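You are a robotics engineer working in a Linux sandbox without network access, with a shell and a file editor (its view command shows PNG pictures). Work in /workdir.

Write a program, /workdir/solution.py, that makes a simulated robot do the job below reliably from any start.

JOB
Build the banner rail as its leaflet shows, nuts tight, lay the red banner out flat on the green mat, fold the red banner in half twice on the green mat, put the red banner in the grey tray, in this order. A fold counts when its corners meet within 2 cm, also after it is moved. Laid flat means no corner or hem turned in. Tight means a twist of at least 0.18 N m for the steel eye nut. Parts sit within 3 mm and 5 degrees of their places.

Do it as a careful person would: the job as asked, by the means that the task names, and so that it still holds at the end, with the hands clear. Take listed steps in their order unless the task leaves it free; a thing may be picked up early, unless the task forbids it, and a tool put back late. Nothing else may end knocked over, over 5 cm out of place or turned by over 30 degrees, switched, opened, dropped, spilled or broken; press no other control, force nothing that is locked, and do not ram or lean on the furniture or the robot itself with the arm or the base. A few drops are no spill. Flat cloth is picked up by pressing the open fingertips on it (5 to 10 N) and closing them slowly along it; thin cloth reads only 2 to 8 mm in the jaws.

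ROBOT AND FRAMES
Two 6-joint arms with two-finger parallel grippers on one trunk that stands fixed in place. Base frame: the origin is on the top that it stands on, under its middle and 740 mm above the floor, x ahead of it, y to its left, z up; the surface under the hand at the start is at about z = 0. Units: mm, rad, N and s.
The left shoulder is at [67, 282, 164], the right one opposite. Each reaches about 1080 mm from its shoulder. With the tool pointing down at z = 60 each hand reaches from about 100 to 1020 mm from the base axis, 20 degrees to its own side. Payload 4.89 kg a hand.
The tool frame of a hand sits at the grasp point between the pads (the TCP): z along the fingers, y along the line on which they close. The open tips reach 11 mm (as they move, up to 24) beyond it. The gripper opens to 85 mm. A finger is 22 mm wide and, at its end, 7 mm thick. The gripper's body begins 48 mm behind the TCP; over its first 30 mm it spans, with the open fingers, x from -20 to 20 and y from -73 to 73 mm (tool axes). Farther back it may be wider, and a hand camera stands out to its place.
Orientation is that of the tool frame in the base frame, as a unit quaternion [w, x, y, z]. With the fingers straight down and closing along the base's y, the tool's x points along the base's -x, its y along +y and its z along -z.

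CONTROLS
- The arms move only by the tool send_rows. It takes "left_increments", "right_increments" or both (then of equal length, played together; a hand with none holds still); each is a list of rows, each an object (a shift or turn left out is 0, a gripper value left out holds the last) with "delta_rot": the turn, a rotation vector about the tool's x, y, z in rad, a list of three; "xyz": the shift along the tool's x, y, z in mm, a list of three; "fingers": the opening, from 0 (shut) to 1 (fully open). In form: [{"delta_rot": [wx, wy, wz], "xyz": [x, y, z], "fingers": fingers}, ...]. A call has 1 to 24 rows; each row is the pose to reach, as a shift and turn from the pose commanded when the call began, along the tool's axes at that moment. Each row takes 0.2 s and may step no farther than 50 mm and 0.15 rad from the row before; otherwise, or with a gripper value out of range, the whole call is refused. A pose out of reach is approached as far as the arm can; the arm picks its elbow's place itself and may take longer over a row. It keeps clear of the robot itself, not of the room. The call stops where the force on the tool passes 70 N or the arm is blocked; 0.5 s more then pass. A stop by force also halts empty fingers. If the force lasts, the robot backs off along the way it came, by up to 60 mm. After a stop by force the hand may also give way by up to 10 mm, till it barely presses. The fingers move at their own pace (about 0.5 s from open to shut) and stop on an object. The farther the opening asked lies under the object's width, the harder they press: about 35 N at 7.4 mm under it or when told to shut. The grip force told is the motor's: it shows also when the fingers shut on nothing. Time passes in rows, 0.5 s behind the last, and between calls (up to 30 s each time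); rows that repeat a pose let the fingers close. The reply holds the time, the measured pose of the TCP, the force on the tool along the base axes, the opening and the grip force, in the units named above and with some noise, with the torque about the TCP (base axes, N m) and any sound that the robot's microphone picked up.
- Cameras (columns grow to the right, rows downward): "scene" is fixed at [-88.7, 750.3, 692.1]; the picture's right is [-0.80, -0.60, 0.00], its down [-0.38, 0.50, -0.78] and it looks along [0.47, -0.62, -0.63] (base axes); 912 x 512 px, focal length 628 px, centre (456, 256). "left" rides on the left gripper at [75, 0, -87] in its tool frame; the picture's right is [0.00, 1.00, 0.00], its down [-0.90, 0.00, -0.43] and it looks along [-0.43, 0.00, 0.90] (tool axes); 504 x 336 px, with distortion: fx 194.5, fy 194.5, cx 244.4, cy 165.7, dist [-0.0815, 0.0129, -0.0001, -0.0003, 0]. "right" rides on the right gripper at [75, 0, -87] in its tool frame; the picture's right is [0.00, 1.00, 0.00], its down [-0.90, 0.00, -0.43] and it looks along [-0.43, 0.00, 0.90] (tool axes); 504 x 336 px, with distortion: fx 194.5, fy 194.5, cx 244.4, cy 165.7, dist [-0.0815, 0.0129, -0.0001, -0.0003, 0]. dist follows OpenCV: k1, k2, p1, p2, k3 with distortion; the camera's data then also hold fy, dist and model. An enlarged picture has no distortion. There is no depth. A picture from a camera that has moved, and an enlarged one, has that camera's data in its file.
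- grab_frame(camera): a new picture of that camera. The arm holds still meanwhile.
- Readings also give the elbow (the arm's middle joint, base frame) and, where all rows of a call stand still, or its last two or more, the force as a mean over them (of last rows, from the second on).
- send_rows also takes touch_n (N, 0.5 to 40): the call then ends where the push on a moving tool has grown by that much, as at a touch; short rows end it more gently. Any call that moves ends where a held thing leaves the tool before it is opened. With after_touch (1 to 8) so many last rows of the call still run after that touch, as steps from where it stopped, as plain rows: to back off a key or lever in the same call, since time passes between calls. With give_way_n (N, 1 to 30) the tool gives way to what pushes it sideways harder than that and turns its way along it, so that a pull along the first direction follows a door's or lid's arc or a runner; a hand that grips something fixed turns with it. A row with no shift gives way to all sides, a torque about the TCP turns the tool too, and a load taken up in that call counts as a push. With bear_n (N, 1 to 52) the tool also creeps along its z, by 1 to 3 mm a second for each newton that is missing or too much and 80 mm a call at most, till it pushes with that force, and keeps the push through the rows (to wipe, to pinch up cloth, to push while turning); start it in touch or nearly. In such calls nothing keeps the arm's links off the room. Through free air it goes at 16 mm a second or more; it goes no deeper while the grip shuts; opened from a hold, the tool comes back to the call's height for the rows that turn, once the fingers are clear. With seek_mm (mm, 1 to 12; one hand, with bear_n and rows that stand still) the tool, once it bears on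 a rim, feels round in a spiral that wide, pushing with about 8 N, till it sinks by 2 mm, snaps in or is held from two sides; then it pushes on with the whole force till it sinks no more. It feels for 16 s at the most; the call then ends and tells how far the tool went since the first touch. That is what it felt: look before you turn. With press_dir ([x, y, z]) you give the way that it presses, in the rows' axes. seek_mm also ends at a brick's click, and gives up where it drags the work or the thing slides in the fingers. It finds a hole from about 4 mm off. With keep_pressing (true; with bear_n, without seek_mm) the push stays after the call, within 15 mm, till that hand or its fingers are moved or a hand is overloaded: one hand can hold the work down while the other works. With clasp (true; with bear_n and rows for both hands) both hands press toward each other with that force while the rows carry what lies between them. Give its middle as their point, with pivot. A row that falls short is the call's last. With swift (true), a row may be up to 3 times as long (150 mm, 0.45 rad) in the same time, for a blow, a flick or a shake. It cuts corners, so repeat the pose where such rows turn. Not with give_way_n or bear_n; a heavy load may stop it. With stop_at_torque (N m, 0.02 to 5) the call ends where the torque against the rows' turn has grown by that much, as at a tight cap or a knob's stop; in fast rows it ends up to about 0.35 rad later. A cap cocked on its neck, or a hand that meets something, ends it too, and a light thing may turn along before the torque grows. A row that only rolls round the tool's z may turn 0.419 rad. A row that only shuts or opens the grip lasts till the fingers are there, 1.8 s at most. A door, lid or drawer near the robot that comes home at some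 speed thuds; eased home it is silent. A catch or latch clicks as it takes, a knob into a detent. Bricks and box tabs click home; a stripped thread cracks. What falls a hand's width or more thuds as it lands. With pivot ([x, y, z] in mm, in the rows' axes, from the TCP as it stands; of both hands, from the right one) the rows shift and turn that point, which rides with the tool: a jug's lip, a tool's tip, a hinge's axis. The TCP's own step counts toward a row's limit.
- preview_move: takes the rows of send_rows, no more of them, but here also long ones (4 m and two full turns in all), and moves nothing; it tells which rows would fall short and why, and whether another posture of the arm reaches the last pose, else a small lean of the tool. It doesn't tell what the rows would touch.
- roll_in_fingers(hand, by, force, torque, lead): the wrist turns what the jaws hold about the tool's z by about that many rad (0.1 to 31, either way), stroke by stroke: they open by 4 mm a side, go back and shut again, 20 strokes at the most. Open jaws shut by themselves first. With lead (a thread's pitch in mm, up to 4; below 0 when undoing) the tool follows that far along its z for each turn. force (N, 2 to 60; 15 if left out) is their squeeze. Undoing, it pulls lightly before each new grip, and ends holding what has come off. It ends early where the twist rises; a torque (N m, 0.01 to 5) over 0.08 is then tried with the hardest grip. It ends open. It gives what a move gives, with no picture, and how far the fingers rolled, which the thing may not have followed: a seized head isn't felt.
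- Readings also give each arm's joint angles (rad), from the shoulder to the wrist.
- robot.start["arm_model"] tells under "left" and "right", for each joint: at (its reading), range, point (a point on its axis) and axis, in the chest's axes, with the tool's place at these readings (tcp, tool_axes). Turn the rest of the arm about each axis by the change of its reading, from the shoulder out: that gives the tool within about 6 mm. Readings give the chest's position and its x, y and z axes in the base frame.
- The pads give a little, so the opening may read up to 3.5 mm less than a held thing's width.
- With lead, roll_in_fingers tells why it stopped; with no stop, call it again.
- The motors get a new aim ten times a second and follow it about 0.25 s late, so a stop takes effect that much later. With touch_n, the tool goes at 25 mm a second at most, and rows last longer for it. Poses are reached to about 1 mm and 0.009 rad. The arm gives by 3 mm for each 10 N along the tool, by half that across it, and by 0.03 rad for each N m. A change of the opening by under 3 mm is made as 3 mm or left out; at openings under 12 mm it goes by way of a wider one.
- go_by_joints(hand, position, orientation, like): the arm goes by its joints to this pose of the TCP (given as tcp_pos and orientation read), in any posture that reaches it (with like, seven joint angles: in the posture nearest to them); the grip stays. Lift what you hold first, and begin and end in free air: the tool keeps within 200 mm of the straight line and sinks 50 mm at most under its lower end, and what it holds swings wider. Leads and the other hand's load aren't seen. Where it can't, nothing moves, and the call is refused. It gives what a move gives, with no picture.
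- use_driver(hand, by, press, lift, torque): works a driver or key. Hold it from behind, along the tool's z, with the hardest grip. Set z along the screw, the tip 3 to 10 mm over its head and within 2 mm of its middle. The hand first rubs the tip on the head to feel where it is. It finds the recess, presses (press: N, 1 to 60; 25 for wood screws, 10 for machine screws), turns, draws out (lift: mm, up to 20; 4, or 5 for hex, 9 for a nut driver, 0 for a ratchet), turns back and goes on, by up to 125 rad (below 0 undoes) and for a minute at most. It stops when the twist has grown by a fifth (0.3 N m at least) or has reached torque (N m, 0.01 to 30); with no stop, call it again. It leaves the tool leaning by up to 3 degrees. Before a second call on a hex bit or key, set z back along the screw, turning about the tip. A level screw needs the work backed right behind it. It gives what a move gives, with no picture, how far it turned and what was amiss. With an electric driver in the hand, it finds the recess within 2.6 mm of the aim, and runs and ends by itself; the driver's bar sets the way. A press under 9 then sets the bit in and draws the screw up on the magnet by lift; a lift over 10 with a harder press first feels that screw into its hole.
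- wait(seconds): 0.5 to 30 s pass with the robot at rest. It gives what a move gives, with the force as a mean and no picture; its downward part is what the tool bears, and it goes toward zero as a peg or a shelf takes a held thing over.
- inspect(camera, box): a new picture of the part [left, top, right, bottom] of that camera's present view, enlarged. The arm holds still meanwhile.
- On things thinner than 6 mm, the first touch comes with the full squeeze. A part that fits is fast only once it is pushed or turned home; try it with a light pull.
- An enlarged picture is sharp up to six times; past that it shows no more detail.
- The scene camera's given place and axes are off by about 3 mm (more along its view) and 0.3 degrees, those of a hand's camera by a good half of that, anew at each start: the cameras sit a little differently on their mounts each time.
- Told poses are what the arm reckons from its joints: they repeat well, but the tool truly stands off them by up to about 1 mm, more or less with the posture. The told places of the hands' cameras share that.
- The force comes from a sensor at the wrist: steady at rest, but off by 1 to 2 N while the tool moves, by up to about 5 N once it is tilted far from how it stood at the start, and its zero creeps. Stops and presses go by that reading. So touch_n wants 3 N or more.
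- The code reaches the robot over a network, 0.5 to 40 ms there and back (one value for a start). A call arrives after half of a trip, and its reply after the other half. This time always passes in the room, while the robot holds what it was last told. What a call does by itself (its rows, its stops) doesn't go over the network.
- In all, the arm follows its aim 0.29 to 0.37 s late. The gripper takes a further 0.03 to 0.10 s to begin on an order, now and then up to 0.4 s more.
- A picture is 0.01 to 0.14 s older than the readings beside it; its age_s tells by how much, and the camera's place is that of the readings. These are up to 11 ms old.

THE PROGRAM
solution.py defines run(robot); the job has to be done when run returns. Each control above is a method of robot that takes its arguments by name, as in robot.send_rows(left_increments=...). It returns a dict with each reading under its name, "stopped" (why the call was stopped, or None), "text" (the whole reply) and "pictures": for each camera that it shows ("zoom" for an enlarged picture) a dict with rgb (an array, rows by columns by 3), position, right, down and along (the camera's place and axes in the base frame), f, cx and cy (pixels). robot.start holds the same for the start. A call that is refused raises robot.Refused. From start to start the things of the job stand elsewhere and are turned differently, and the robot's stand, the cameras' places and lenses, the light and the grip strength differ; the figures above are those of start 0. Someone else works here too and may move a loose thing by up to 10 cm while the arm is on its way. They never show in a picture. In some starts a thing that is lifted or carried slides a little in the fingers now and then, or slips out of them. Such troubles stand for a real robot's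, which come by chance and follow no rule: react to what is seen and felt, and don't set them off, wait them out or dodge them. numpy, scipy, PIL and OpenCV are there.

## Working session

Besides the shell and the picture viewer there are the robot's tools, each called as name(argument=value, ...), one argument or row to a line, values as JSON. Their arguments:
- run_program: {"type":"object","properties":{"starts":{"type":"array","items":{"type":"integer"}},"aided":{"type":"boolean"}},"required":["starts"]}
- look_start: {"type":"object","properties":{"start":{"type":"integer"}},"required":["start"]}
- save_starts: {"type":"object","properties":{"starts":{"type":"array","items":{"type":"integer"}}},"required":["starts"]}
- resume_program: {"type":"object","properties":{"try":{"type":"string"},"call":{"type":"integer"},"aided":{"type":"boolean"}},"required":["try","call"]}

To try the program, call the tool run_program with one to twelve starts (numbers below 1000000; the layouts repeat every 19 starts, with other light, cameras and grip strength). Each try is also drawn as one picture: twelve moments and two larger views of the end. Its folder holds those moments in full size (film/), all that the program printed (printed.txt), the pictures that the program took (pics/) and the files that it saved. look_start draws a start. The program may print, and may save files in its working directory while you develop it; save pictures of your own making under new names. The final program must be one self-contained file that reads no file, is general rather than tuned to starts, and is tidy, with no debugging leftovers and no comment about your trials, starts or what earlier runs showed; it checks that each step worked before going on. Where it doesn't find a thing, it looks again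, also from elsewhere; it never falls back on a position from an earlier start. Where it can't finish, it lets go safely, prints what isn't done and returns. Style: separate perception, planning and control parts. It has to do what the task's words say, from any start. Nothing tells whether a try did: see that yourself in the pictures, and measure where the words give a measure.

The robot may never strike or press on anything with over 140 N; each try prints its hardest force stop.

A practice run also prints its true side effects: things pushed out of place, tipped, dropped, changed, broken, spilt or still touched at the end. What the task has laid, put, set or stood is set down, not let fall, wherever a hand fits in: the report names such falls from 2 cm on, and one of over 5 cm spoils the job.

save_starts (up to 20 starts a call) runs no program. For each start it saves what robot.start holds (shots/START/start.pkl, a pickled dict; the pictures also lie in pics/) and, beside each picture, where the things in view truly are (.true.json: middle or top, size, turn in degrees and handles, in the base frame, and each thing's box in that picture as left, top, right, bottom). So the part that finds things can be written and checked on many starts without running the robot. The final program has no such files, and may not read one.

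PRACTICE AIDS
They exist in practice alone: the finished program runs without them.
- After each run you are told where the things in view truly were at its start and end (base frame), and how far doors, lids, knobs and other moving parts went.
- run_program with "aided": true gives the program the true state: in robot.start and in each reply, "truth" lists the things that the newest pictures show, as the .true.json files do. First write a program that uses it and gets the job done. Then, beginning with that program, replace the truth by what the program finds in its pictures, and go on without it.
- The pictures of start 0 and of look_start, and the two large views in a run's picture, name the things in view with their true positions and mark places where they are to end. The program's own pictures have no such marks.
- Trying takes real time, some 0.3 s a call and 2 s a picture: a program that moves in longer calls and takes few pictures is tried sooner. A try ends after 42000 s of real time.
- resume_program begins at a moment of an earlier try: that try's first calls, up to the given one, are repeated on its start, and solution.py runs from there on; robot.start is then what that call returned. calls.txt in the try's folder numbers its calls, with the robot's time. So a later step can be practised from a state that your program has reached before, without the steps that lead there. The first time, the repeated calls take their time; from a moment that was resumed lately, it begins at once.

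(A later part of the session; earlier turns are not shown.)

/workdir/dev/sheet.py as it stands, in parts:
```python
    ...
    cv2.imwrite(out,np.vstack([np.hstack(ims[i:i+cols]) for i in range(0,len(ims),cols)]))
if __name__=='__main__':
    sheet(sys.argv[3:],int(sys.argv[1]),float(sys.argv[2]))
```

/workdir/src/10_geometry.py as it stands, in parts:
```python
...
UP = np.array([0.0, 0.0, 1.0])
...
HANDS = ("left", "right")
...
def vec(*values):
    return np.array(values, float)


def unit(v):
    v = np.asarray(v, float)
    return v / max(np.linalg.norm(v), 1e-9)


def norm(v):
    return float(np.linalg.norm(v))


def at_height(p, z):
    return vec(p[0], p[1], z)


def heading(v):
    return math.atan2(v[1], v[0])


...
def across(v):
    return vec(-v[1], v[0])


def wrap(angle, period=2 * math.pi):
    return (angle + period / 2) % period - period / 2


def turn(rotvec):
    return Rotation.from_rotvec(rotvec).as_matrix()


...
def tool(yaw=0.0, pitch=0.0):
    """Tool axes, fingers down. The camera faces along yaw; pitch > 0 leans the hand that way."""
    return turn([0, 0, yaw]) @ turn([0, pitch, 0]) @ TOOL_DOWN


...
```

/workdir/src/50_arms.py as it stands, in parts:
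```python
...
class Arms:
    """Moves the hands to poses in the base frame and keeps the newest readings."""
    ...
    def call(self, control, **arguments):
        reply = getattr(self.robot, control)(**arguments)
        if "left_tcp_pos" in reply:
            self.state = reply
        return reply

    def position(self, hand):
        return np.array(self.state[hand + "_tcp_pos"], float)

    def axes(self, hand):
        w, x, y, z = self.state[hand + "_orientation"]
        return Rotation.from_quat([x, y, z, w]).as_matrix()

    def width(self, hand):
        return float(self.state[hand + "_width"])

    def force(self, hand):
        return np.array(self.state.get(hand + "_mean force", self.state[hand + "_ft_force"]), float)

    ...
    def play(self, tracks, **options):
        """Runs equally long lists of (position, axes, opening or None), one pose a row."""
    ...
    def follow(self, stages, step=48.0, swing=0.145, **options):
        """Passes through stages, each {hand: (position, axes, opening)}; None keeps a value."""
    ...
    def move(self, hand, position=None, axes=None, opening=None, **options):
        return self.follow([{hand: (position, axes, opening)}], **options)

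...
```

View /workdir/view/a.png

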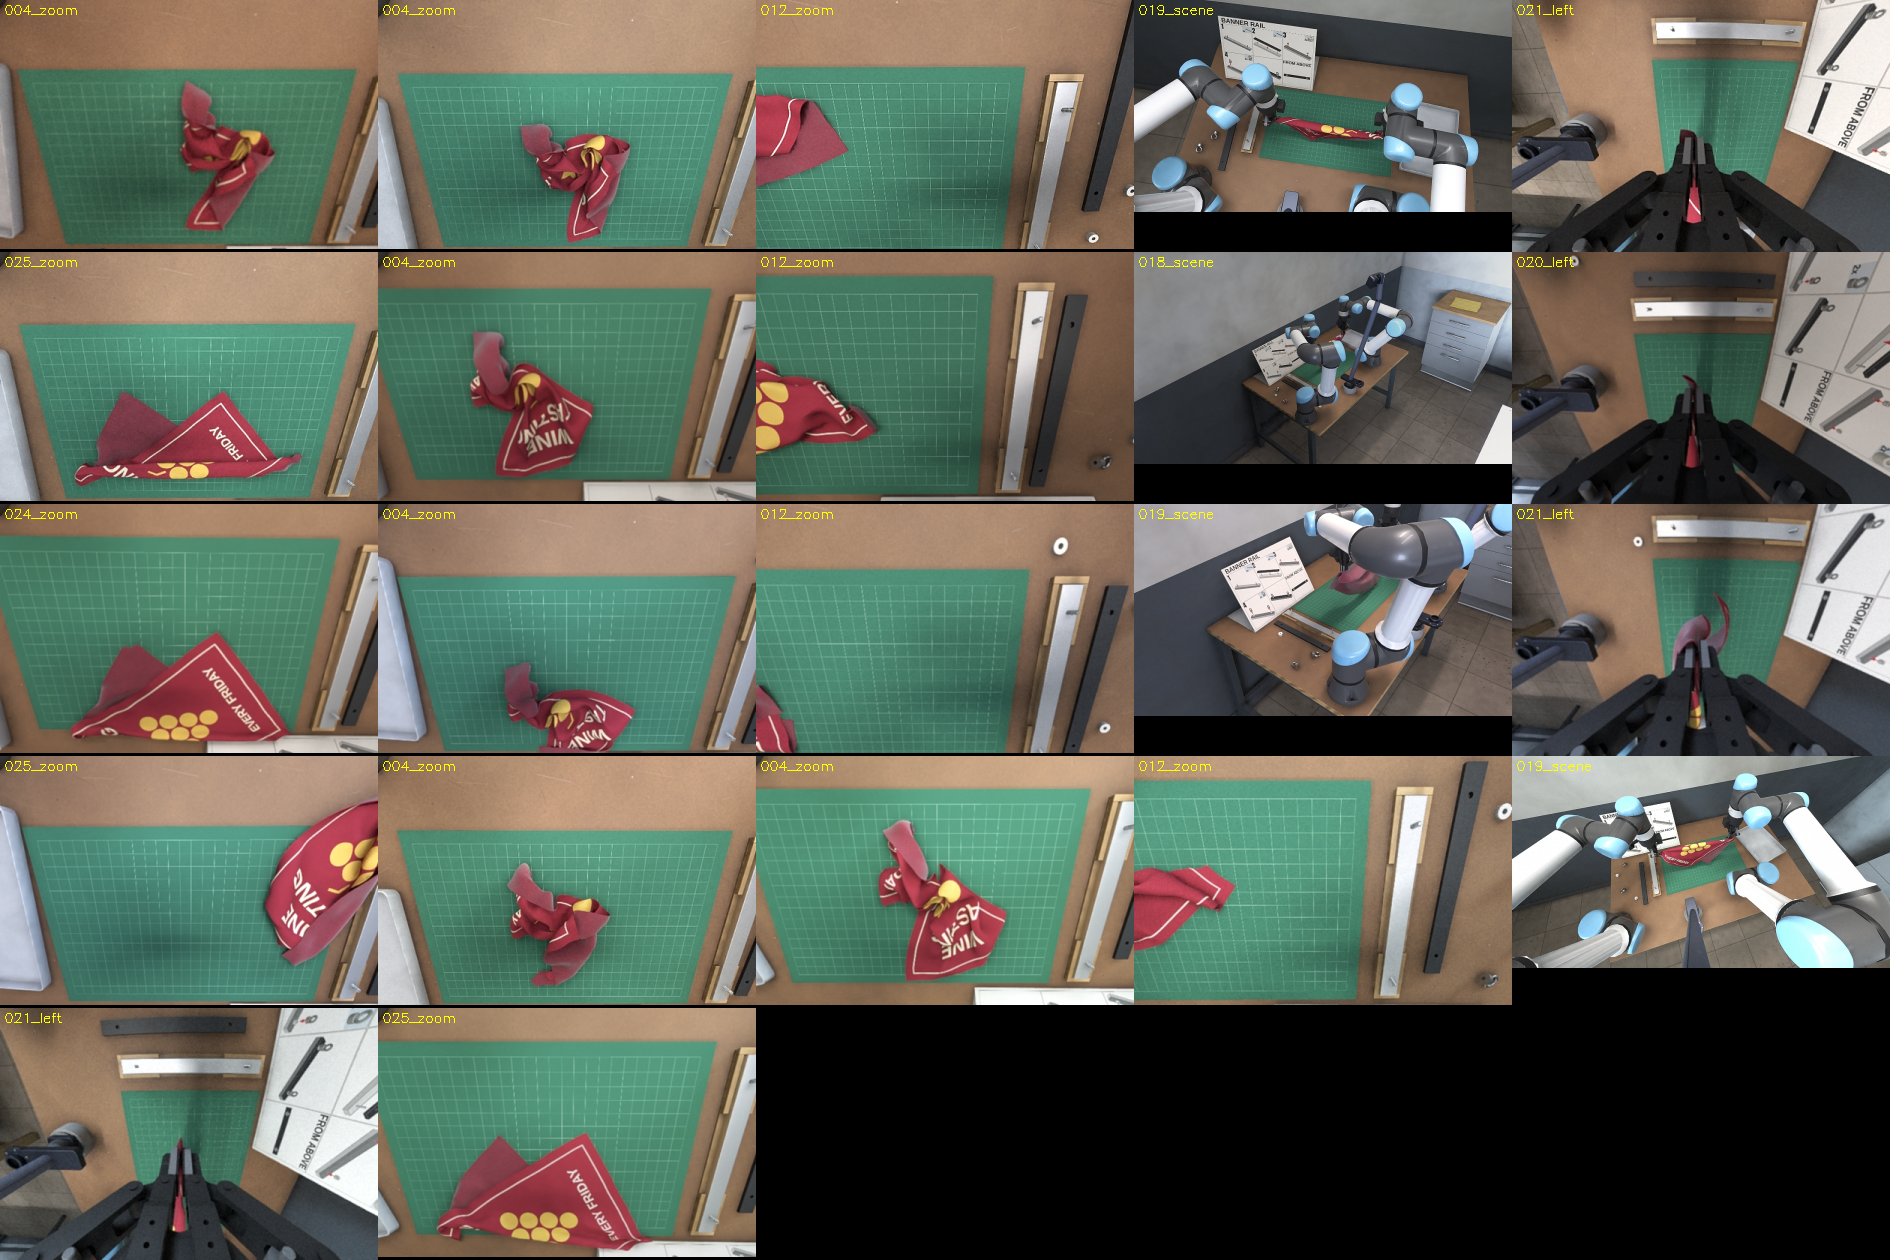

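```bash
cd /workdir; cat > dev/devlib.py <<'EOF'

import pickle, time, random, traceback
class Rec:
    n = 0
    t0 = time.time()
def log(*a):
    with open('log.txt', 'a') as f:
        print(*a, file=f)
def thing(r, name):
    tr = r['truth']; tr = tr['things'] if isinstance(tr, dict) else tr
    return [t for t in tr if t['name'] == name]
def st(a, h, tag=''):
    r = a.state
    log(tag, r['time_s'], h[0], r[h+'_tcp_pos'], 'F', r[h+'_ft_force'], 'w', r[h+'_width'], 'g', r[h+'_grasp_force'], (r['stopped'] or '')[:70])
def snap(a, h, tag, box=None):
    r = a.call('inspect', camera=h, box=box) if box else a.call('grab_frame', camera=h)
    pic = r['pictures']['zoom' if box else h]
    Rec.n += 1
    pickle.dump({'pic': pic, 'truth': r.get('truth'), 'hand': h, 'state': {k: v for k, v in a.state.items() if k not in ('pictures', 'truth', 'text', 'arm_model')}}, open(f'{Rec.n:03d}_{tag}.pkl', 'wb'))
    return r
def corners(r):
    t=thing(r,'red banner')[0]; return np.array(t['own_corners']),np.array(t['centre']),t
EOF
cat > dev/pk.py <<'EOF'
import sys,cv2,numpy as np,glob,os,pickle
def sheet(files,cols=3,scale=1.0,out='/workdir/view/a.png'):
    ims=[]
    for f in files:
        if f.endswith('.pkl'):
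            d=pickle.load(open(f,'rb')); im=d['pic']['rgb'][:,:,::-1].copy()
        else: im=cv2.imread(f)
        im=cv2.resize(im,(int(504*scale),int(504*scale*im.shape[0]/im.shape[1])),interpolation=cv2.INTER_AREA if scale<=1 else cv2.INTER_CUBIC)
        tag=[p for p in f.split('/') if 'start' in p]
        cv2.putText(im,(tag[0].split('start')[1] if tag else '')+' '+os.path.basename(f)[:-4],(4,14),0,0.45,(0,255,255),1)
        ims.append(im)
    H=max(i.shape[0] for i in ims)
    ims=[np.pad(i,((0,H-i.shape[0]),(0,0),(0,0))) for i in ims]
    while len(ims)%cols: ims.append(ims[0]*0)
    cv2.imwrite(out,np.vstack([np.hstack(ims[i:i+cols]) for i in range(0,len(ims),cols)]))
if __name__=='__main__':
    sheet(sys.argv[3:],int(sys.argv[1]),float(sys.argv[2]))
EOF
cat > dev/e3.py <<'EOF'
WIDE=[100,0,390,190]
def close_rows(a,hs,opening,mode,z):
    tr={}
    for h in hs:
        q=at_height(a.position(h),z[h]); R=a.axes(h); x=R[:,0]
        if mode=='fast':
            tr[h]=[(q,R,opening),(q,R,opening),(q+UP*.5,R,0)]
        elif mode=='wig':
            n=5
            tr[h]=[(q,R,opening)]+[(q+UP*1.2*k/n+x*(0.6 if k%2 else -0.6),R,opening*(1-k/n)) for k in range(1,n+1)]+[(q+UP*1.2,R,0)]
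        elif mode=='rise':
            n=4
            tr[h]=[(q,R,opening)]+[(q+UP*1.2*k/n+x*(0.6 if k%2 else -0.6),R,opening+(12-opening)*k/n) for k in range(1,n+1)]+[(q+UP*2.2,R,0),(q+UP*2.8,R,0)]
        tr[h]+=[(q+UP*6,R,0),(q+UP*14,R,0)]
    return tr
def pinch(a,T,opening=44,mode=None,tag=''):
    mode=mode or random.choice(['fast','wig','rise'])
    a.follow([{h:(at_height(p,110),tool(y),opening) for h,(p,y) in T.items()},{h:(at_height(p,36),) for h,(p,y) in T.items()}],step=90,swing=0.3)
    z={}
    for h,(p,y) in T.items():
        a.move(h,at_height(p,15),touch_n=4); st(a,h,'touch'); z[h]=a.position(h)[2]-2.0
    t=a.state['time_s']
    a.play(close_rows(a,list(T),opening,mode,z))
    for h in T: st(a,h,f'pinch {tag} {mode} {opening} dt={a.state["time_s"]-t:.1f}')
    a.follow([{h:(a.position(h)+UP*30,None,0) for h in T}],step=15)
    for h in T: st(a,h,f'lifted {tag} {mode} {opening}')
    return {h:a.width(h)>0.8 for h in T}
def view(a,M,tag):
    a.follow([{h:(at_height(a.position(h),max(150,a.position(h)[2])),) for h in HANDS},{'left':(vec(330,330,330),tool(0),85),'right':(vec(M[0]-20,M[1],370),tool(0),85)}],step=100,swing=0.3)
    r=snap(a,'right',tag,WIDE); log(tag,corners(r)[2]['own_corners'],corners(r)[2]['lies_open'],corners(r)[2]['top_z']); return r
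def stretch(a,limit,force=2.5):
    for i in range(12):
        pl,pr=a.position('left'),a.position('right'); u=unit(pl-pr); d=norm(pl-pr)
        f=(a.force('right')-a.force('left'))@u/2
        log('stretch',round(d),round(f,1))
        if f>force or d>=limit-1: break
        s=min(limit-d,24 if f<1 else 10)/2
        a.follow([{'left':(pl+u*s,),'right':(pr-u*s,)}])
    return d
def release(a,hs,opening=45):
    a.follow([dict({h:(None,None,opening) for h in hs},rows=1),{h:(a.position(h)+UP*60,) for h in hs}])
def run(robot):
    try: go(robot)
    except Exception: log(traceback.format_exc())
    log('real',time.time()-Rec.t0)
def go(robot):
    a=Arms(robot)
    a.follow([{'left':(vec(330,330,350),tool(0)),'right':(vec(330,-100,360),tool(0))}],step=100)
    r=snap(a,'right','pile',WIDE); M=np.array(thing(r,'green mat')[0]['top'])
    k=2
    for i in range(4):
        C,c,_=corners(r); u=unit((c-C[k])[:2]); op=random.choice([44,56])
        if pinch(a,{'right':(C[k][:2]+u*(30+4*i),wrap(heading(u),math.pi))},op,tag='A')['right']: break
        r=view(a,M,'pile')
    else: return
    a.follow([{'right':(vec(M[0],M[1]+110,520),tool(0))}],step=60,swing=0.2); st(a,'right','up')
    a.follow([{'right':(vec(M[0],M[1]+100,470),)},{'right':(vec(M[0],M[1]-60,370),)},{'right':(vec(M[0],M[1]-230,230),),'left':(vec(M[0]-20,M[1]+90,260),tool(0))}]); st(a,'right','trail')
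    for i in range(4):
        r=snap(a,'left','trail',WIDE); C,c,t=corners(r)
        u=unit((a.position('right')-C[0])[:2]); op=random.choice([38,50])
        if pinch(a,{'left':(C[0][:2]+u*(26+4*i),wrap(heading(u),math.pi))},op,tag='C')['left']: break
        a.move('left',vec(M[0]-20,M[1]+90,260),tool(0),85,step=100,swing=0.3)
    else: return
    def both(x,d,z,yl=None,yr=None): return {'left':(vec(M[0]+x,M[1]+d/2,z),None if yl is None else tool(yl)),'right':(vec(M[0]+x,M[1]-d/2,z),None if yr is None else tool(yr))}
    a.follow([both(-90,380,280,None,math.pi/2)],swing=0.2)
    d=stretch(a,440,1.5)
    a.follow([both(-110,d,225),both(-20,d,160),both(110,d,40)]); st(a,'left','laid')
    release(a,HANDS)
    r=view(a,M,'diag')
    for lay in range(3):
        C,c,t=corners(r)
        if t['lies_open']>0.93 and C[:,2].max()<8: break
        pairs=[(0,3),(1,2)]
        if lay: pr_=min(pairs,key=lambda p:C[list(p),0].mean())
        else: pr_=random.choice(pairs)
        il,ir=sorted(pr_,key=lambda i:-C[i,1])
        T={};flip={}
        for h,i in (('left',il),('right',ir)):
            n1,n2=unit((C[(i+1)%4]-C[i])[:2]),unit((C[(i-1)%4]-C[i])[:2]); u=unit(n1+n2)
            want=(1 if h=='left' else -1)*math.pi/4
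            y=heading(-u)
            flip[h]=abs(wrap(y))>2.0
            T[h]=(C[i][:2]+u*28,wrap(y+math.pi) if flip[h] else y)
        log('lay',lay,pr_,T,flip)
        ok=pinch(a,T,44,tag='L%d'%lay)
        if all(ok.values()):
            yl=math.pi/4-(math.pi if flip['left'] else 0); yr=-math.pi/4+(math.pi if flip['right'] else 0)
            y0={h:T[h][1] for h in HANDS}
            a.follow([{h:(at_height(a.position(h),170),tool((y0[h]+y)/2)) for h,y in zip(HANDS,(yl,yr))},both(-130,320,310,yl,yr)],swing=0.25)
            d=stretch(a,380,2.0)
            snap(a,'scene','hang')
            a.follow([both(-150,d,262),both(-60,d,190),both(30,d,100),both(105,d,36)]); st(a,'left','laid')
        release(a,HANDS)
        r=view(a,M,'flat%d'%lay)
    C,c,t=corners(r)
    if t['lies_open']<0.85: return
    var=random.choice(['P1','P2','P3','P4','P1t','P4t'])
    idx=sorted(range(4),key=lambda i:C[i,0]); near=sorted(idx[:2],key=lambda i:-C[i,1]); far=sorted(idx[2:],key=lambda i:-C[i,1])
    ex=unit((C[far].mean(0)-C[near].mean(0))[:2]); ey=across(ex); y0=heading(ex)
    T={};G={}
    for h,s,i,j in zip(HANDS,(1,-1),far,near):
        if var[:2]=='P1': off=(19,19); y=y0+s*math.pi/4
        if var[:2]=='P2': off=(13,13); y=y0-s*math.pi/4
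        if var[:2]=='P3': off=(18,18); y=y0-s*math.pi/2
        if var[:2]=='P4': off=(10,26); y=y0
        T[h]=(C[i][:2]-ex*off[0]-s*ey*off[1],y); G[h]=C[j][:2]+ex*off[0]-s*ey*off[1]
    ok=pinch(a,T,44,tag='F'+var)
    if all(ok.values()):
        tilt=0.9 if var.endswith('t') else 0
        S=[]
        for f,z in ((0.15,85),(0.35,120),(0.55,125),(0.8,90),(1.0,38)):
            S.append({h:(at_height(T[h][0]+(G[h]-T[h][0])*f,z),turn(np.r_[-ey,0]*-tilt*f*-1)@tool(T[h][1])) for h in HANDS})
        a.follow(S,step=35); st(a,'left','folded')
        log('held',corners(a.state)[2]['own_corners'])
        snap(a,'left','foldheld')
    release(a,HANDS)
    r=view(a,M,'fold'+var); C=corners(r)[0]
    log('RESULT',var,[(C[i]-C[j]).tolist() for i,j in zip(far,near)])
EOF
cat src/10_geometry.py src/50_arms.py dev/devlib.py dev/e3.py > solution.py
```

```text
(no output)
```

run_program(
  starts=[0,1,2,3,4,5,6,7,8,9,14,18],
  aided=true,
)

```text
start 0: the program ran to its end; ended at 97 s after 60 calls; force stops 0; side effects: none; picture: runs/006_start0/film.png
truly, at the start (base frame, mm): black clamp strip middle [348.0, 297.0, 5.0], turned 1.0 degrees; white nylon spacer middle [368.0, 423.0, 5.0], turned 15.0 degrees; steel eye nut middle [274.0, 437.0, 8.0], turned 161.0 degrees; steel eye nut middle [389.0, 364.0, 8.0], turned 29.0 degrees; red banner middle [347.0, -36.0, 23.0], its own corners [[218.0, -102.0, 4.0], [331.0, -54.0, 4.0], [498.0, -105.0, 4.0], [369.0, 24.0, 39.0]], 24% lying open; green mat top [372.0, -100.0, 3.0], turned -90.0 degrees; grey tray top [327.0, -535.0, 4.0], turned -103.0 degrees; banner rail leaflet middle [644.0, 200.0, 133.0], turned -90.0 degrees; banner rail middle [372.0, 235.0, 29.0], turned 0.0 degrees
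truly, at the end (base frame, mm): black clamp strip middle [348.0, 297.0, 5.0], turned 1.0 degrees; white nylon spacer middle [121.0, 293.0, 5.0], turned 81.0 degrees; white nylon spacer middle [368.0, 423.0, 5.0], turned 15.0 degrees; steel eye nut middle [274.0, 437.0, 8.0], turned 161.0 degrees; steel eye nut middle [389.0, 364.0, 8.0], turned 29.0 degrees; red banner middle [290.0, -93.0, 7.0], its own corners [[297.0, 124.0, 11.0], [232.0, 113.0, 4.0], [248.0, -311.0, 6.0], [268.0, -302.0, 14.0]], 43% lying open; green mat top [372.0, -100.0, 3.0], turned -90.0 degrees; grey tray top [327.0, -535.0, 4.0], turned -103.0 degrees; banner rail middle [372.0, 235.0, 29.0], turned 0.0 degrees; banner rail leaflet middle [644.0, 200.0, 133.0], turned -90.0 degrees

start 1: the program ran to its end; ended at 91 s after 55 calls; force stops 0; side effects: none; picture: runs/006_start1/film.png
truly, at the start (base frame, mm): black clamp strip middle [274.0, 326.0, 5.0], turned 2.0 degrees; white nylon spacer middle [481.0, 351.0, 5.0], turned 51.0 degrees; white nylon spacer middle [385.0, 391.0, 5.0], turned -67.0 degrees; steel eye nut middle [267.0, 393.0, 8.0], turned -107.0 degrees; red banner middle [366.0, -69.0, 24.0], its own corners [[283.0, -182.0, 4.0], [388.0, -138.0, 4.0], [530.0, -93.0, 4.0], [363.0, -4.0, 37.0]], 23% lying open; green mat top [372.0, -100.0, 3.0], turned -90.0 degrees; grey tray top [387.0, -535.0, 4.0], turned -96.0 degrees; banner rail leaflet middle [648.0, 215.0, 133.0], turned -91.0 degrees
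truly, at the end (base frame, mm): black clamp strip middle [274.0, 326.0, 5.0], turned 2.0 degrees; white nylon spacer middle [481.0, 351.0, 5.0], turned 51.0 degrees; white nylon spacer middle [385.0, 391.0, 5.0], turned -67.0 degrees; steel eye nut middle [201.0, 441.0, 8.0], turned -91.0 degrees; steel eye nut middle [267.0, 393.0, 8.0], turned -107.0 degrees; red banner middle [419.0, -144.0, 8.0], its own corners [[422.0, 92.0, 4.0], [402.0, -146.0, 6.0], [268.0, -330.0, 5.0], [499.0, -301.0, 42.0]], 46% lying open; green mat top [372.0, -100.0, 3.0], turned -90.0 degrees; grey tray top [387.0, -535.0, 4.0], turned -96.0 degrees; banner rail middle [372.0, 235.0, 29.0], turned 0.0 degrees; banner rail leaflet middle [648.0, 215.0, 133.0], turned -91.0 degrees

start 2: the program ran to its end; ended at 37 s after 26 calls; force stops 0; side effects: none; picture: runs/006_start2/film.png
truly, at the start (base frame, mm): black clamp strip middle [368.0, 299.0, 5.0], turned -2.0 degrees; white nylon spacer middle [593.0, 460.0, 5.0], turned 127.0 degrees; white nylon spacer middle [242.0, 399.0, 5.0], turned -10.0 degrees; steel eye nut middle [485.0, 400.0, 8.0], turned 90.0 degrees; steel eye nut middle [328.0, 450.0, 8.0], turned 117.0 degrees; red banner middle [361.0, -112.0, 27.0], its own corners [[287.0, -202.0, 4.0], [369.0, -169.0, 4.0], [480.0, -174.0, 7.0], [373.0, -75.0, 52.0]], 21% lying open; green mat top [372.0, -100.0, 3.0], turned -90.0 degrees; grey tray top [452.0, -519.0, 4.0], turned -91.0 degrees; banner rail leaflet middle [644.0, 200.0, 133.0], turned -90.0 degrees; banner rail middle [372.0, 235.0, 29.0], turned 0.0 degrees
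truly, at the end (base frame, mm): black clamp strip middle [368.0, 299.0, 5.0], turned -2.0 degrees; white nylon spacer middle [593.0, 460.0, 5.0], turned 127.0 degrees; white nylon spacer middle [242.0, 399.0, 5.0], turned -10.0 degrees; steel eye nut middle [485.0, 400.0, 8.0], turned 90.0 degrees; steel eye nut middle [328.0, 450.0, 8.0], turned 117.0 degrees; red banner middle [362.0, -127.0, 20.0], its own corners [[317.0, -220.0, 4.0], [377.0, -162.0, 4.0], [410.0, -238.0, 4.0], [412.0, -89.0, 9.0]], 23% lying open; green mat top [372.0, -100.0, 3.0], turned -90.0 degrees; grey tray top [452.0, -519.0, 4.0], turned -91.0 degrees; banner rail middle [372.0, 235.0, 29.0], turned 0.0 degrees; banner rail leaflet middle [644.0, 200.0, 133.0], turned -90.0 degrees

start 3: the program ran to its end; ended at 79 s after 46 calls; force stops 0; side effects: none; picture: runs/006_start3/film.png
truly, at the start (base frame, mm): black clamp strip middle [281.0, 273.0, 5.0], turned -8.0 degrees; white nylon spacer middle [319.0, 386.0, 5.0], turned -124.0 degrees; white nylon spacer middle [305.0, 342.0, 5.0], turned -88.0 degrees; steel eye nut middle [383.0, 407.0, 8.0], turned 104.0 degrees; steel eye nut middle [250.0, 381.0, 8.0], turned 20.0 degrees; red banner middle [312.0, -154.0, 25.0], its own corners [[256.0, -279.0, 4.0], [343.0, -218.0, 4.0], [473.0, -159.0, 4.0], [303.0, -81.0, 16.0]], 25% lying open; grey tray top [424.0, -590.0, 4.0], turned -95.0 degrees; banner rail leaflet middle [599.0, 197.0, 133.0], turned -90.0 degrees
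truly, at the end (base frame, mm): black clamp strip middle [281.0, 273.0, 5.0], turned -8.0 degrees; white nylon spacer middle [319.0, 386.0, 5.0], turned -124.0 degrees; white nylon spacer middle [305.0, 342.0, 5.0], turned -88.0 degrees; steel eye nut middle [383.0, 407.0, 8.0], turned 104.0 degrees; steel eye nut middle [250.0, 381.0, 8.0], turned 20.0 degrees; red banner middle [237.0, -264.0, 16.0], its own corners [[316.0, -54.0, 7.0], [221.0, -180.0, 7.0], [223.0, -490.0, 1.0], [291.0, -376.0, 10.0]], 35% lying open; green mat top [322.0, -150.0, 3.0], turned -90.0 degrees; grey tray top [424.0, -590.0, 4.0], turned -95.0 degrees; banner rail middle [322.0, 185.0, 29.0], turned 0.0 degrees; banner rail leaflet middle [599.0, 197.0, 133.0], turned -90.0 degrees

start 4: the program ran to its end; ended at 76 s after 50 calls; force stops 0; side effects: none; picture: runs/006_start4/film.png
truly, at the start (base frame, mm): black clamp strip middle [284.0, 264.0, 5.0], turned 1.0 degrees; white nylon spacer middle [377.0, 425.0, 5.0], turned -130.0 degrees; steel eye nut middle [263.0, 392.0, 8.0], turned 166.0 degrees; steel eye nut middle [450.0, 377.0, 8.0], turned 155.0 degrees; red banner middle [323.0, -114.0, 22.0], its own corners [[215.0, -198.0, 4.0], [311.0, -188.0, 4.0], [486.0, -181.0, 4.0], [342.0, -17.0, 4.0]], 33% lying open; green mat top [322.0, -150.0, 3.0], turned -90.0 degrees; grey tray top [346.0, -604.0, 4.0], turned -77.0 degrees; banner rail leaflet middle [600.0, 178.0, 133.0], turned -91.0 degrees; banner rail middle [322.0, 185.0, 29.0], turned 0.0 degrees
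truly, at the end (base frame, mm): black clamp strip middle [284.0, 264.0, 5.0], turned 1.0 degrees; white nylon spacer middle [188.0, 314.0, 5.0], turned 52.0 degrees; white nylon spacer middle [377.0, 425.0, 5.0], turned -130.0 degrees; steel eye nut middle [263.0, 392.0, 8.0], turned 166.0 degrees; steel eye nut middle [450.0, 377.0, 8.0], turned 155.0 degrees; red banner middle [229.0, -55.0, 10.0], its own corners [[176.0, 125.0, 26.0], [115.0, 5.0, 1.0], [446.0, -173.0, 4.0], [185.0, -243.0, 8.0]], 54% lying open; green mat top [322.0, -150.0, 3.0], turned -90.0 degrees; grey tray top [346.0, -604.0, 4.0], turned -77.0 degrees; banner rail middle [322.0, 185.0, 29.0], turned 0.0 degrees; banner rail leaflet middle [600.0, 178.0, 133.0], turned -91.0 degrees

start 5: the program ran to its end; ended at 81 s after 50 calls; force stops 0; side effects: none; picture: runs/006_start5/film.png
truly, at the start (base frame, mm): black clamp strip middle [384.0, 306.0, 5.0], turned 0.0 degrees; white nylon spacer middle [284.0, 445.0, 5.0], turned 137.0 degrees; white nylon spacer middle [442.0, 401.0, 5.0], turned 87.0 degrees; steel eye nut middle [171.0, 362.0, 8.0], turned -104.0 degrees; steel eye nut middle [281.0, 382.0, 8.0], turned -63.0 degrees; red banner middle [353.0, -125.0, 26.0], its own corners [[233.0, -179.0, 4.0], [344.0, -186.0, 4.0], [462.0, -229.0, 18.0], [304.0, -120.0, 53.0]], 21% lying open; green mat top [372.0, -100.0, 3.0], turned -90.0 degrees; grey tray top [332.0, -533.0, 4.0], turned -93.0 degrees; banner rail leaflet middle [648.0, 210.0, 133.0], turned -90.0 degrees; banner rail middle [372.0, 235.0, 29.0], turned 0.0 degrees
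truly, at the end (base frame, mm): black clamp strip middle [384.0, 306.0, 5.0], turned 0.0 degrees; white nylon spacer middle [284.0, 445.0, 5.0], turned 137.0 degrees; white nylon spacer middle [442.0, 401.0, 5.0], turned 87.0 degrees; steel eye nut middle [171.0, 362.0, 8.0], turned -104.0 degrees; steel eye nut middle [281.0, 382.0, 8.0], turned -63.0 degrees; red banner middle [364.0, -254.0, 11.0], its own corners [[459.0, -63.0, 4.0], [267.0, -117.0, 6.0], [454.0, -260.0, 8.0], [224.0, -343.0, 17.0]], 45% lying open; green mat top [372.0, -100.0, 3.0], turned -90.0 degrees; grey tray top [332.0, -533.0, 4.0], turned -93.0 degrees; banner rail middle [372.0, 235.0, 29.0], turned 0.0 degrees; banner rail leaflet middle [648.0, 210.0, 133.0], turned -90.0 degrees

start 6: the program ran to its end; ended at 88 s after 53 calls; force stops 0; side effects: none; picture: runs/006_start6/film.png
truly, at the start (base frame, mm): black clamp strip middle [307.0, 479.0, 5.0], turned 5.0 degrees; white nylon spacer middle [198.0, 357.0, 5.0], turned -131.0 degrees; white nylon spacer middle [392.0, 359.0, 5.0], turned -49.0 degrees; steel eye nut middle [495.0, 335.0, 8.0], turned 146.0 degrees; steel eye nut middle [453.0, 406.0, 8.0], turned 52.0 degrees; red banner middle [347.0, -101.0, 27.0], its own corners [[226.0, -152.0, 4.0], [336.0, -159.0, 4.0], [480.0, -197.0, 12.0], [363.0, -36.0, 52.0]], 23% lying open; green mat top [372.0, -50.0, 3.0], turned -90.0 degrees
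truly, at the end (base frame, mm): black clamp strip middle [307.0, 479.0, 5.0], turned 5.0 degrees; white nylon spacer middle [198.0, 357.0, 5.0], turned -131.0 degrees; white nylon spacer middle [392.0, 359.0, 5.0], turned -49.0 degrees; steel eye nut middle [495.0, 335.0, 8.0], turned 146.0 degrees; steel eye nut middle [453.0, 406.0, 8.0], turned 52.0 degrees; red banner middle [400.0, -27.0, 9.0], its own corners [[245.0, 162.0, 4.0], [488.0, 141.0, 14.0], [477.0, -273.0, 6.0], [503.0, -121.0, 26.0]], 57% lying open; green mat top [372.0, -50.0, 3.0], turned -90.0 degrees; grey tray top [317.0, -473.0, 4.0], turned -102.0 degrees; banner rail middle [372.0, 285.0, 29.0], turned 0.0 degrees; banner rail leaflet middle [644.0, 250.0, 133.0], turned -90.0 degrees

start 7: the program ran to its end; ended at 90 s after 54 calls; force stops 0; side effects: none; picture: runs/006_start7/film.png
truly, at the start (base frame, mm): black clamp strip middle [291.0, 327.0, 5.0], turned -10.0 degrees; white nylon spacer middle [506.0, 321.0, 5.0], turned -42.0 degrees; white nylon spacer middle [386.0, 446.0, 5.0], turned -62.0 degrees; steel eye nut middle [317.0, 457.0, 8.0], turned -10.0 degrees; steel eye nut middle [453.0, 474.0, 8.0], turned 43.0 degrees; red banner middle [330.0, -58.0, 24.0], its own corners [[265.0, -158.0, 4.0], [351.0, -159.0, 4.0], [498.0, -65.0, 10.0], [323.0, 27.0, 30.0]], 23% lying open; green mat top [372.0, -100.0, 3.0], turned -90.0 degrees; grey tray top [389.0, -511.0, 4.0], turned -88.0 degrees; banner rail leaflet middle [644.0, 200.0, 133.0], turned -90.0 degrees; banner rail middle [372.0, 235.0, 29.0], turned 0.0 degrees
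truly, at the end (base frame, mm): black clamp strip middle [291.0, 327.0, 5.0], turned -10.0 degrees; white nylon spacer middle [506.0, 321.0, 5.0], turned -42.0 degrees; white nylon spacer middle [386.0, 446.0, 5.0], turned -62.0 degrees; steel eye nut middle [317.0, 457.0, 8.0], turned -10.0 degrees; steel eye nut middle [453.0, 474.0, 8.0], turned 43.0 degrees; red banner middle [455.0, -166.0, 13.0], its own corners [[501.0, 79.0, 12.0], [342.0, -123.0, 4.0], [364.0, -343.0, 4.0], [452.0, -339.0, 14.0]], 37% lying open; green mat top [372.0, -100.0, 3.0], turned -90.0 degrees; grey tray top [389.0, -511.0, 4.0], turned -88.0 degrees; banner rail middle [372.0, 235.0, 29.0], turned 0.0 degrees; banner rail leaflet middle [644.0, 200.0, 133.0], turned -90.0 degrees

start 8: the program ran to its end; ended at 52 s after 32 calls; force stops 0; side effects: banner is still touched; picture: runs/006_start8/film.png
truly, at the start (base frame, mm): black clamp strip middle [250.0, 261.0, 5.0], turned 8.0 degrees; white nylon spacer middle [67.0, 291.0, 5.0], turned 27.0 degrees; white nylon spacer middle [261.0, 424.0, 5.0], turned 77.0 degrees; steel eye nut middle [275.0, 364.0, 8.0], turned -162.0 degrees; steel eye nut middle [355.0, 340.0, 8.0], turned 119.0 degrees; red banner middle [389.0, -202.0, 25.0], its own corners [[265.0, -253.0, 4.0], [371.0, -257.0, 4.0], [490.0, -324.0, 4.0], [447.0, -146.0, 5.0]], 25% lying open; green mat top [322.0, -150.0, 3.0], turned -90.0 degrees; grey tray top [380.0, -557.0, 4.0], turned -87.0 degrees; banner rail leaflet middle [594.0, 150.0, 133.0], turned -90.0 degrees
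truly, at the end (base frame, mm): black clamp strip middle [250.0, 261.0, 5.0], turned 8.0 degrees; white nylon spacer middle [67.0, 291.0, 5.0], turned 27.0 degrees; white nylon spacer middle [261.0, 424.0, 5.0], turned 77.0 degrees; steel eye nut middle [275.0, 364.0, 8.0], turned -162.0 degrees; steel eye nut middle [355.0, 340.0, 8.0], turned 119.0 degrees; red banner middle [273.0, -255.0, 57.0], its own corners [[336.0, -44.0, 4.0], [332.0, -247.0, 5.0], [332.0, -379.0, 222.0], [348.0, -355.0, 4.0]], 26% lying open; green mat top [322.0, -150.0, 3.0], turned -90.0 degrees; grey tray top [380.0, -557.0, 4.0], turned -87.0 degrees; grey tray middle [380.0, -557.0, 18.0], turned -87.0 degrees; banner rail middle [322.0, 185.0, 29.0], turned 0.0 degrees; banner rail leaflet middle [594.0, 150.0, 133.0], turned -90.0 degrees

start 9: the program ran to its end; ended at 78 s after 50 calls; force stops 0; side effects: none; picture: runs/006_start9/film.png
truly, at the start (base frame, mm): black clamp strip middle [335.0, 309.0, 5.0], turned 5.0 degrees; white nylon spacer middle [228.0, 432.0, 5.0], turned 68.0 degrees; white nylon spacer middle [340.0, 411.0, 5.0], turned 73.0 degrees; steel eye nut middle [478.0, 378.0, 8.0], turned -180.0 degrees; steel eye nut middle [388.0, 449.0, 8.0], turned -36.0 degrees; red banner middle [359.0, -37.0, 25.0], its own corners [[294.0, -137.0, 4.0], [380.0, -95.0, 4.0], [520.0, -39.0, 22.0], [330.0, -47.0, 69.0]], 22% lying open; green mat top [372.0, -100.0, 3.0], turned -90.0 degrees; grey tray top [382.0, -515.0, 4.0], turned -91.0 degrees; banner rail leaflet middle [644.0, 200.0, 133.0], turned -90.0 degrees; banner rail middle [372.0, 235.0, 29.0], turned 0.0 degrees
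truly, at the end (base frame, mm): black clamp strip middle [335.0, 309.0, 5.0], turned 5.0 degrees; white nylon spacer middle [228.0, 432.0, 5.0], turned 68.0 degrees; white nylon spacer middle [340.0, 411.0, 5.0], turned 73.0 degrees; steel eye nut middle [478.0, 378.0, 8.0], turned -180.0 degrees; steel eye nut middle [388.0, 449.0, 8.0], turned -36.0 degrees; red banner middle [347.0, -266.0, 18.0], its own corners [[245.0, -216.0, 4.0], [245.0, -194.0, 10.0], [395.0, -289.0, 4.0], [311.0, -287.0, 23.0]], 26% lying open; green mat top [372.0, -100.0, 3.0], turned -90.0 degrees; grey tray top [382.0, -515.0, 4.0], turned -91.0 degrees; banner rail middle [372.0, 235.0, 29.0], turned 0.0 degrees; banner rail leaflet middle [644.0, 200.0, 133.0], turned -90.0 degrees

start 14: the program ran to its end; ended at 77 s after 48 calls; force stops 0; side effects: none; picture: runs/006_start14/film.png
truly, at the start (base frame, mm): black clamp strip middle [323.0, 244.0, 5.0], turned -1.0 degrees; white nylon spacer middle [51.0, 286.0, 5.0], turned 14.0 degrees; white nylon spacer middle [378.0, 402.0, 5.0], turned -44.0 degrees; steel eye nut middle [282.0, 403.0, 8.0], turned 101.0 degrees; steel eye nut middle [423.0, 355.0, 8.0], turned 171.0 degrees; red banner middle [326.0, -177.0, 23.0], its own corners [[211.0, -254.0, 4.0], [317.0, -257.0, 4.0], [479.0, -253.0, 4.0], [343.0, -102.0, 4.0]], 31% lying open; green mat top [322.0, -150.0, 3.0], turned -90.0 degrees; grey tray top [358.0, -594.0, 4.0], turned -96.0 degrees; banner rail leaflet middle [594.0, 150.0, 133.0], turned -90.0 degrees; banner rail middle [322.0, 185.0, 29.0], turned 0.0 degrees
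truly, at the end (base frame, mm): black clamp strip middle [323.0, 244.0, 5.0], turned -1.0 degrees; white nylon spacer middle [51.0, 286.0, 5.0], turned 14.0 degrees; white nylon spacer middle [378.0, 402.0, 5.0], turned -44.0 degrees; steel eye nut middle [282.0, 403.0, 8.0], turned 101.0 degrees; steel eye nut middle [423.0, 355.0, 8.0], turned 171.0 degrees; red banner middle [402.0, -182.0, 16.0], its own corners [[222.0, -103.0, 24.0], [344.0, 26.0, 13.0], [437.0, -332.0, 5.0], [420.0, -295.0, 8.0]], 32% lying open; green mat top [322.0, -150.0, 3.0], turned -90.0 degrees; grey tray top [358.0, -594.0, 4.0], turned -96.0 degrees; banner rail middle [322.0, 185.0, 29.0], turned 0.0 degrees; banner rail leaflet middle [594.0, 150.0, 133.0], turned -90.0 degrees

start 18: the program ran to its end; ended at 53 s after 38 calls; force stops 1, the hardest at 106 N; side effects: banner is still touched; picture: runs/006_start18/film.png
truly, at the start (base frame, mm): black clamp strip middle [372.0, 307.0, 5.0], turned 0.0 degrees; white nylon spacer middle [449.0, 355.0, 5.0], turned -151.0 degrees; steel eye nut middle [250.0, 361.0, 8.0], turned -32.0 degrees; steel eye nut middle [279.0, 450.0, 8.0], turned 72.0 degrees; red banner middle [447.0, -120.0, 23.0], its own corners [[352.0, -218.0, 4.0], [455.0, -201.0, 4.0], [529.0, -165.0, 4.0], [427.0, 11.0, 4.0]], 28% lying open; green mat top [372.0, -100.0, 3.0], turned -90.0 degrees; grey tray top [329.0, -503.0, 4.0], turned -95.0 degrees; banner rail leaflet middle [644.0, 200.0, 133.0], turned -90.0 degrees; banner rail middle [372.0, 235.0, 29.0], turned 0.0 degrees
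truly, at the end (base frame, mm): black clamp strip middle [372.0, 307.0, 5.0], turned 0.0 degrees; white nylon spacer middle [177.0, 214.0, 5.0], turned -117.0 degrees; white nylon spacer middle [449.0, 355.0, 5.0], turned -151.0 degrees; steel eye nut middle [250.0, 361.0, 8.0], turned -32.0 degrees; steel eye nut middle [279.0, 450.0, 8.0], turned 72.0 degrees; red banner middle [346.0, -311.0, 79.0], its own corners [[308.0, -240.0, 4.0], [354.0, -249.0, 4.0], [407.0, -291.0, 76.0], [381.0, -245.0, 4.0]], 14% lying open; green mat top [372.0, -100.0, 3.0], turned -90.0 degrees; grey tray top [329.0, -503.0, 4.0], turned -95.0 degrees; grey tray middle [329.0, -503.0, 18.0], turned -95.0 degrees; banner rail middle [372.0, 235.0, 29.0], turned 0.0 degrees; banner rail leaflet middle [644.0, 200.0, 133.0], turned -90.0 degrees
```

```bash
cd /workdir; for d in runs/006*; do echo == $d; grep -hE '^(pinch|lifted|flat|diag|RESULT|real|Trace|.*Error)' $d/log.txt | awk '/^pinch/{p=$0; sub(/.* dt=/,"dt=",p); split(p,q," "); w=$0; sub(/.* w /,"w ",w); printf "%s %s %s %s %s -> ", $2,$3,$4,q[1],substr(w,1,14); next} /^lifted/{w=$0; sub(/.* w /,"w ",w); print substr(w,1,22); next} /^(flat|diag)/{print $1,$(NF-1),$NF; next} {print}' | tr '\n' '|' ; echo; done
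```

```text
== runs/006_start0
A rise 44 dt=2.7 w 2.4 g 13.0  -> w 2.4 g 13.0 |C rise 38 dt=2.7 w 1.6 g 34.7  -> w 1.6 g 35.2 |diag 0.53 54.0|L0 wig 44 dt=2.9 w 2.4 g 28.1  -> L0 wig 44 dt=2.9 w 2.0 g 34.7  -> w 2.4 g 28.0 |w 2.0 g 34.8 |flat0 0.94 21.0|L1 wig 44 dt=2.6 w 1.2 g 35.0  -> L1 wig 44 dt=2.6 w 0.0 g 25.9  -> w 1.2 g 34.5 |w 0.0 g 26.0 |flat1 0.97 23.0|L2 wig 44 dt=2.7 w 2.8 g 6.8  -> L2 wig 44 dt=2.7 w 0.0 g 28.0  -> w 2.8 g 6.8 |w 0.0 g 28.4 |flat2 0.9 38.0|FP2 fast 44 dt=2.4 w 1.6 g 34.7  -> FP2 fast 44 dt=2.4 w 2.0 g 34.5  -> w 1.6 g 34.9 |w 2.0 g 34.7 |RESULT P2 [[65.0, 11.0, 7.0], [20.0, 9.0, 8.0]]|real 738.553614616394|
== runs/006_start1
A wig 44 dt=2.7 w 2.9 g 7.5  -> w 2.9 g 7.7 |C rise 50 dt=2.7 w 0.7 g 36.5  -> w 0.7 g 36.5 |C rise 50 dt=3.4 w 1.6 g 37.1  -> w 1.6 g 36.5 |diag 0.59 31.0|L0 wig 44 dt=2.7 w 0.0 g 29.0 s -> L0 wig 44 dt=2.7 w 0.0 g 8.5 st -> w 0.0 g 30.6 |w 0.0 g 8.1 |flat0 0.58 22.0|L1 wig 44 dt=2.8 w 2.3 g 29.8  -> L1 wig 44 dt=2.8 w 2.0 g 36.4  -> w 2.3 g 29.5 |w 2.0 g 36.5 |flat1 0.47 45.0|L2 wig 44 dt=2.7 w 0.0 g 30.0  -> L2 wig 44 dt=2.7 w 2.0 g 35.4  -> w 0.0 g 30.0 |w 2.0 g 35.2 |flat2 0.46 42.0|real 708.1372497081757|
== runs/006_start14
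A fast 44 dt=2.9 w 2.4 g 32.1  -> w 2.4 g 32.1 |C fast 50 dt=2.5 w 2.4 g 33.7  -> w 2.4 g 33.7 |diag 0.34 48.0|L0 wig 44 dt=2.7 w 2.8 g 6.8  -> L0 wig 44 dt=2.7 w 2.4 g 12.9  -> w 2.8 g 7.1 |w 2.4 g 12.6 |flat0 0.35 64.0|L1 wig 44 dt=2.7 w 2.8 g 4.7  -> L1 wig 44 dt=2.7 w 0.0 g 0.0  -> w 2.8 g 4.8 |w 0.0 g 0.1 |flat1 0.33 65.0|L2 wig 44 dt=2.7 w 2.4 g 34.5  -> L2 wig 44 dt=2.7 w 0.0 g 3.7  -> w 2.4 g 33.8 |w 0.0 g 3.5 |flat2 0.32 65.0|real 644.0320978164673|
== runs/006_start18
A fast 44 dt=2.0 w 0.0 g 15.3  -> w 0.0 g 14.5 |A fast 44 dt=2.1 w 1.7 g 19.7  -> w 1.7 g 19.3 |C wig 50 dt=2.9 w 0.0 g 15.5  -> w 0.0 g 15.5 |C wig 38 dt=3.3 w 0.0 g 16.1  -> w 0.0 g 16.2 |C rise 50 dt=3.1 w 0.0 g 16.4  -> w 0.0 g 16.3 |C wig 38 dt=2.6 w 0.0 g 16.3  -> w 0.0 g 15.7 |real 563.7307715415955|
== runs/006_start2
A fast 44 dt=2.4 w 0.0 g 33.7  -> w 0.0 g 33.6 |A wig 44 dt=2.7 w 0.0 g 30.1  -> w 0.0 g 29.6 |A rise 56 dt=2.6 w 0.0 g 33.3  -> w 0.0 g 33.9 |A wig 56 dt=3.0 w 0.0 g 33.4 s -> w 0.0 g 33.2 |real 315.6678147315979|
== runs/006_start3
A fast 56 dt=2.2 w 2.9 g 9.7  -> w 2.9 g 9.7 |C wig 38 dt=2.6 w 2.4 g 10.3  -> w 2.4 g 10.3 |diag 0.34 61.0|L0 fast 44 dt=1.6 w 2.4 g 34.8  -> L0 fast 44 dt=1.6 w 0.0 g 27.0  -> w 2.4 g 34.7 |w 0.0 g 27.2 |flat0 0.34 61.0|L1 wig 44 dt=2.7 w 1.2 g 21.9  -> L1 wig 44 dt=2.7 w 0.0 g 28.0  -> w 1.2 g 21.7 |w 0.0 g 28.1 |flat1 0.36 56.0|L2 fast 44 dt=2.6 w 1.9 g 34.7  -> L2 fast 44 dt=2.6 w 0.0 g 28.0  -> w 1.9 g 34.1 |w 0.0 g 28.4 |flat2 0.35 55.0|real 579.1278655529022|
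== runs/006_start4
A fast 44 dt=3.0 w 2.4 g 33.9  -> w 2.4 g 34.1 |C wig 50 dt=3.5 w 2.7 g 7.7  -> w 2.7 g 7.3 |diag 0.59 29.0|L0 rise 44 dt=3.0 w 0.0 g 27.4  -> L0 rise 44 dt=3.0 w 0.0 g 27.5  -> w 0.0 g 27.2 |w 0.0 g 28.1 |flat0 0.58 24.0|L1 rise 44 dt=2.6 w 1.6 g 2.4  -> L1 rise 44 dt=2.6 w 1.6 g 9.8  -> w 1.6 g 2.4 |w 1.6 g 10.0 |flat1 0.54 35.0|L2 rise 44 dt=2.8 w 3.2 g 8.0  -> L2 rise 44 dt=2.8 w 0.0 g 27.1  -> w 3.2 g 7.4 |w 0.0 g 27.0 |flat2 0.54 45.0|real 593.1398513317108|
== runs/006_start5
A wig 56 dt=3.4 w 2.4 g 39.0  -> w 2.4 g 38.8 |C fast 50 dt=3.0 w 3.2 g 38.5  -> w 3.2 g 38.7 |diag 0.57 40.0|L0 rise 44 dt=2.8 w 1.2 g 3.3  -> L0 rise 44 dt=2.8 w 2.0 g 10.2  -> w 1.2 g 3.2 |w 2.0 g 10.2 |flat0 0.43 43.0|L1 wig 44 dt=2.5 w 0.0 g 0.1 st -> L1 wig 44 dt=2.5 w 0.0 g 31.3 s -> w 0.0 g 0.0 |w 0.0 g 31.6 |flat1 0.44 42.0|L2 rise 44 dt=2.5 w 0.0 g 0.1  -> L2 rise 44 dt=2.5 w 0.0 g 30.5  -> w 0.0 g 0.0 |w 0.0 g 30.8 |flat2 0.45 40.0|real 605.249006986618|
== runs/006_start6
A rise 44 dt=3.3 w 2.0 g 38.2  -> w 2.0 g 38.8 |C rise 38 dt=3.6 w 2.4 g 4.2  -> w 2.4 g 4.7 |diag 0.59 29.0|L0 rise 44 dt=2.6 w 2.0 g 38.6 s -> L0 rise 44 dt=2.6 w 0.0 g 31.2 s -> w 2.0 g 38.7 |w 0.0 g 31.6 |flat0 0.58 31.0|L1 rise 44 dt=3.3 w 1.6 g 39.4  -> L1 rise 44 dt=3.3 w 1.6 g 38.9  -> w 1.6 g 38.9 |w 1.6 g 38.8 |flat1 0.44 30.0|L2 wig 44 dt=3.3 w 2.0 g 38.7  -> L2 wig 44 dt=3.3 w 2.4 g 15.3  -> w 2.0 g 38.5 |w 2.4 g 15.0 |flat2 0.57 36.0|real 756.3306441307068|
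== runs/006_start7
A fast 44 dt=2.5 w 0.0 g 0.1  -> w 0.0 g 0.0 |A fast 44 dt=1.9 w 2.4 g 26.8  -> w 2.4 g 26.7 |C fast 50 dt=2.0 w 2.4 g 26.7  -> w 2.4 g 27.2 |diag 0.54 29.0|L0 fast 44 dt=6.4 w 2.4 g 8.5  -> L0 fast 44 dt=6.4 w 0.0 g 20.7  -> w 2.4 g 8.0 |w 0.0 g 20.3 |flat0 0.53 33.0|L1 rise 44 dt=2.6 w 2.9 g 3.5  -> L1 rise 44 dt=2.6 w 0.0 g 22.6  -> w 2.9 g 4.0 |w 0.0 g 21.6 |flat1 0.52 40.0|L2 wig 44 dt=2.6 w 2.4 g 18.8  -> L2 wig 44 dt=2.6 w 1.9 g 8.7  -> w 2.4 g 18.8 |w 1.9 g 9.4 |flat2 0.37 38.0|real 699.7716298103333|
== runs/006_start8
A wig 56 dt=2.7 w 2.9 g 14.9  -> w 2.9 g 14.9 |C wig 38 dt=3.6 w 0.0 g 32.8  -> w 0.0 g 33.5 |C fast 38 dt=1.9 w 0.0 g 32.9  -> w 0.0 g 33.1 |C wig 38 dt=2.7 w 0.0 g 11.0  -> w 0.0 g 10.4 |C wig 38 dt=2.5 w 0.0 g 12.8  -> w 0.0 g 12.6 |real 566.0014941692352|
== runs/006_start9
A wig 44 dt=2.6 w 2.8 g 7.5  -> w 2.8 g 8.3 |C wig 50 dt=2.8 w 2.0 g 36.0  -> w 2.0 g 36.0 |diag 0.52 35.0|L0 wig 44 dt=2.6 w 1.7 g 37.0  -> L0 wig 44 dt=2.6 w 3.1 g 15.1  -> w 1.7 g 36.9 |w 3.1 g 14.9 |flat0 0.25 64.0|L1 wig 44 dt=3.2 w 0.0 g 27.0  -> L1 wig 44 dt=3.2 w 2.0 g 36.9  -> w 0.0 g 27.5 |w 2.0 g 36.1 |flat1 0.26 58.0|L2 rise 44 dt=2.5 w 0.0 g 29.7  -> L2 rise 44 dt=2.5 w 0.0 g 28.4  -> w 0.0 g 30.2 |w 0.0 g 28.7 |flat2 0.26 58.0|real 654.9988875389099|
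```

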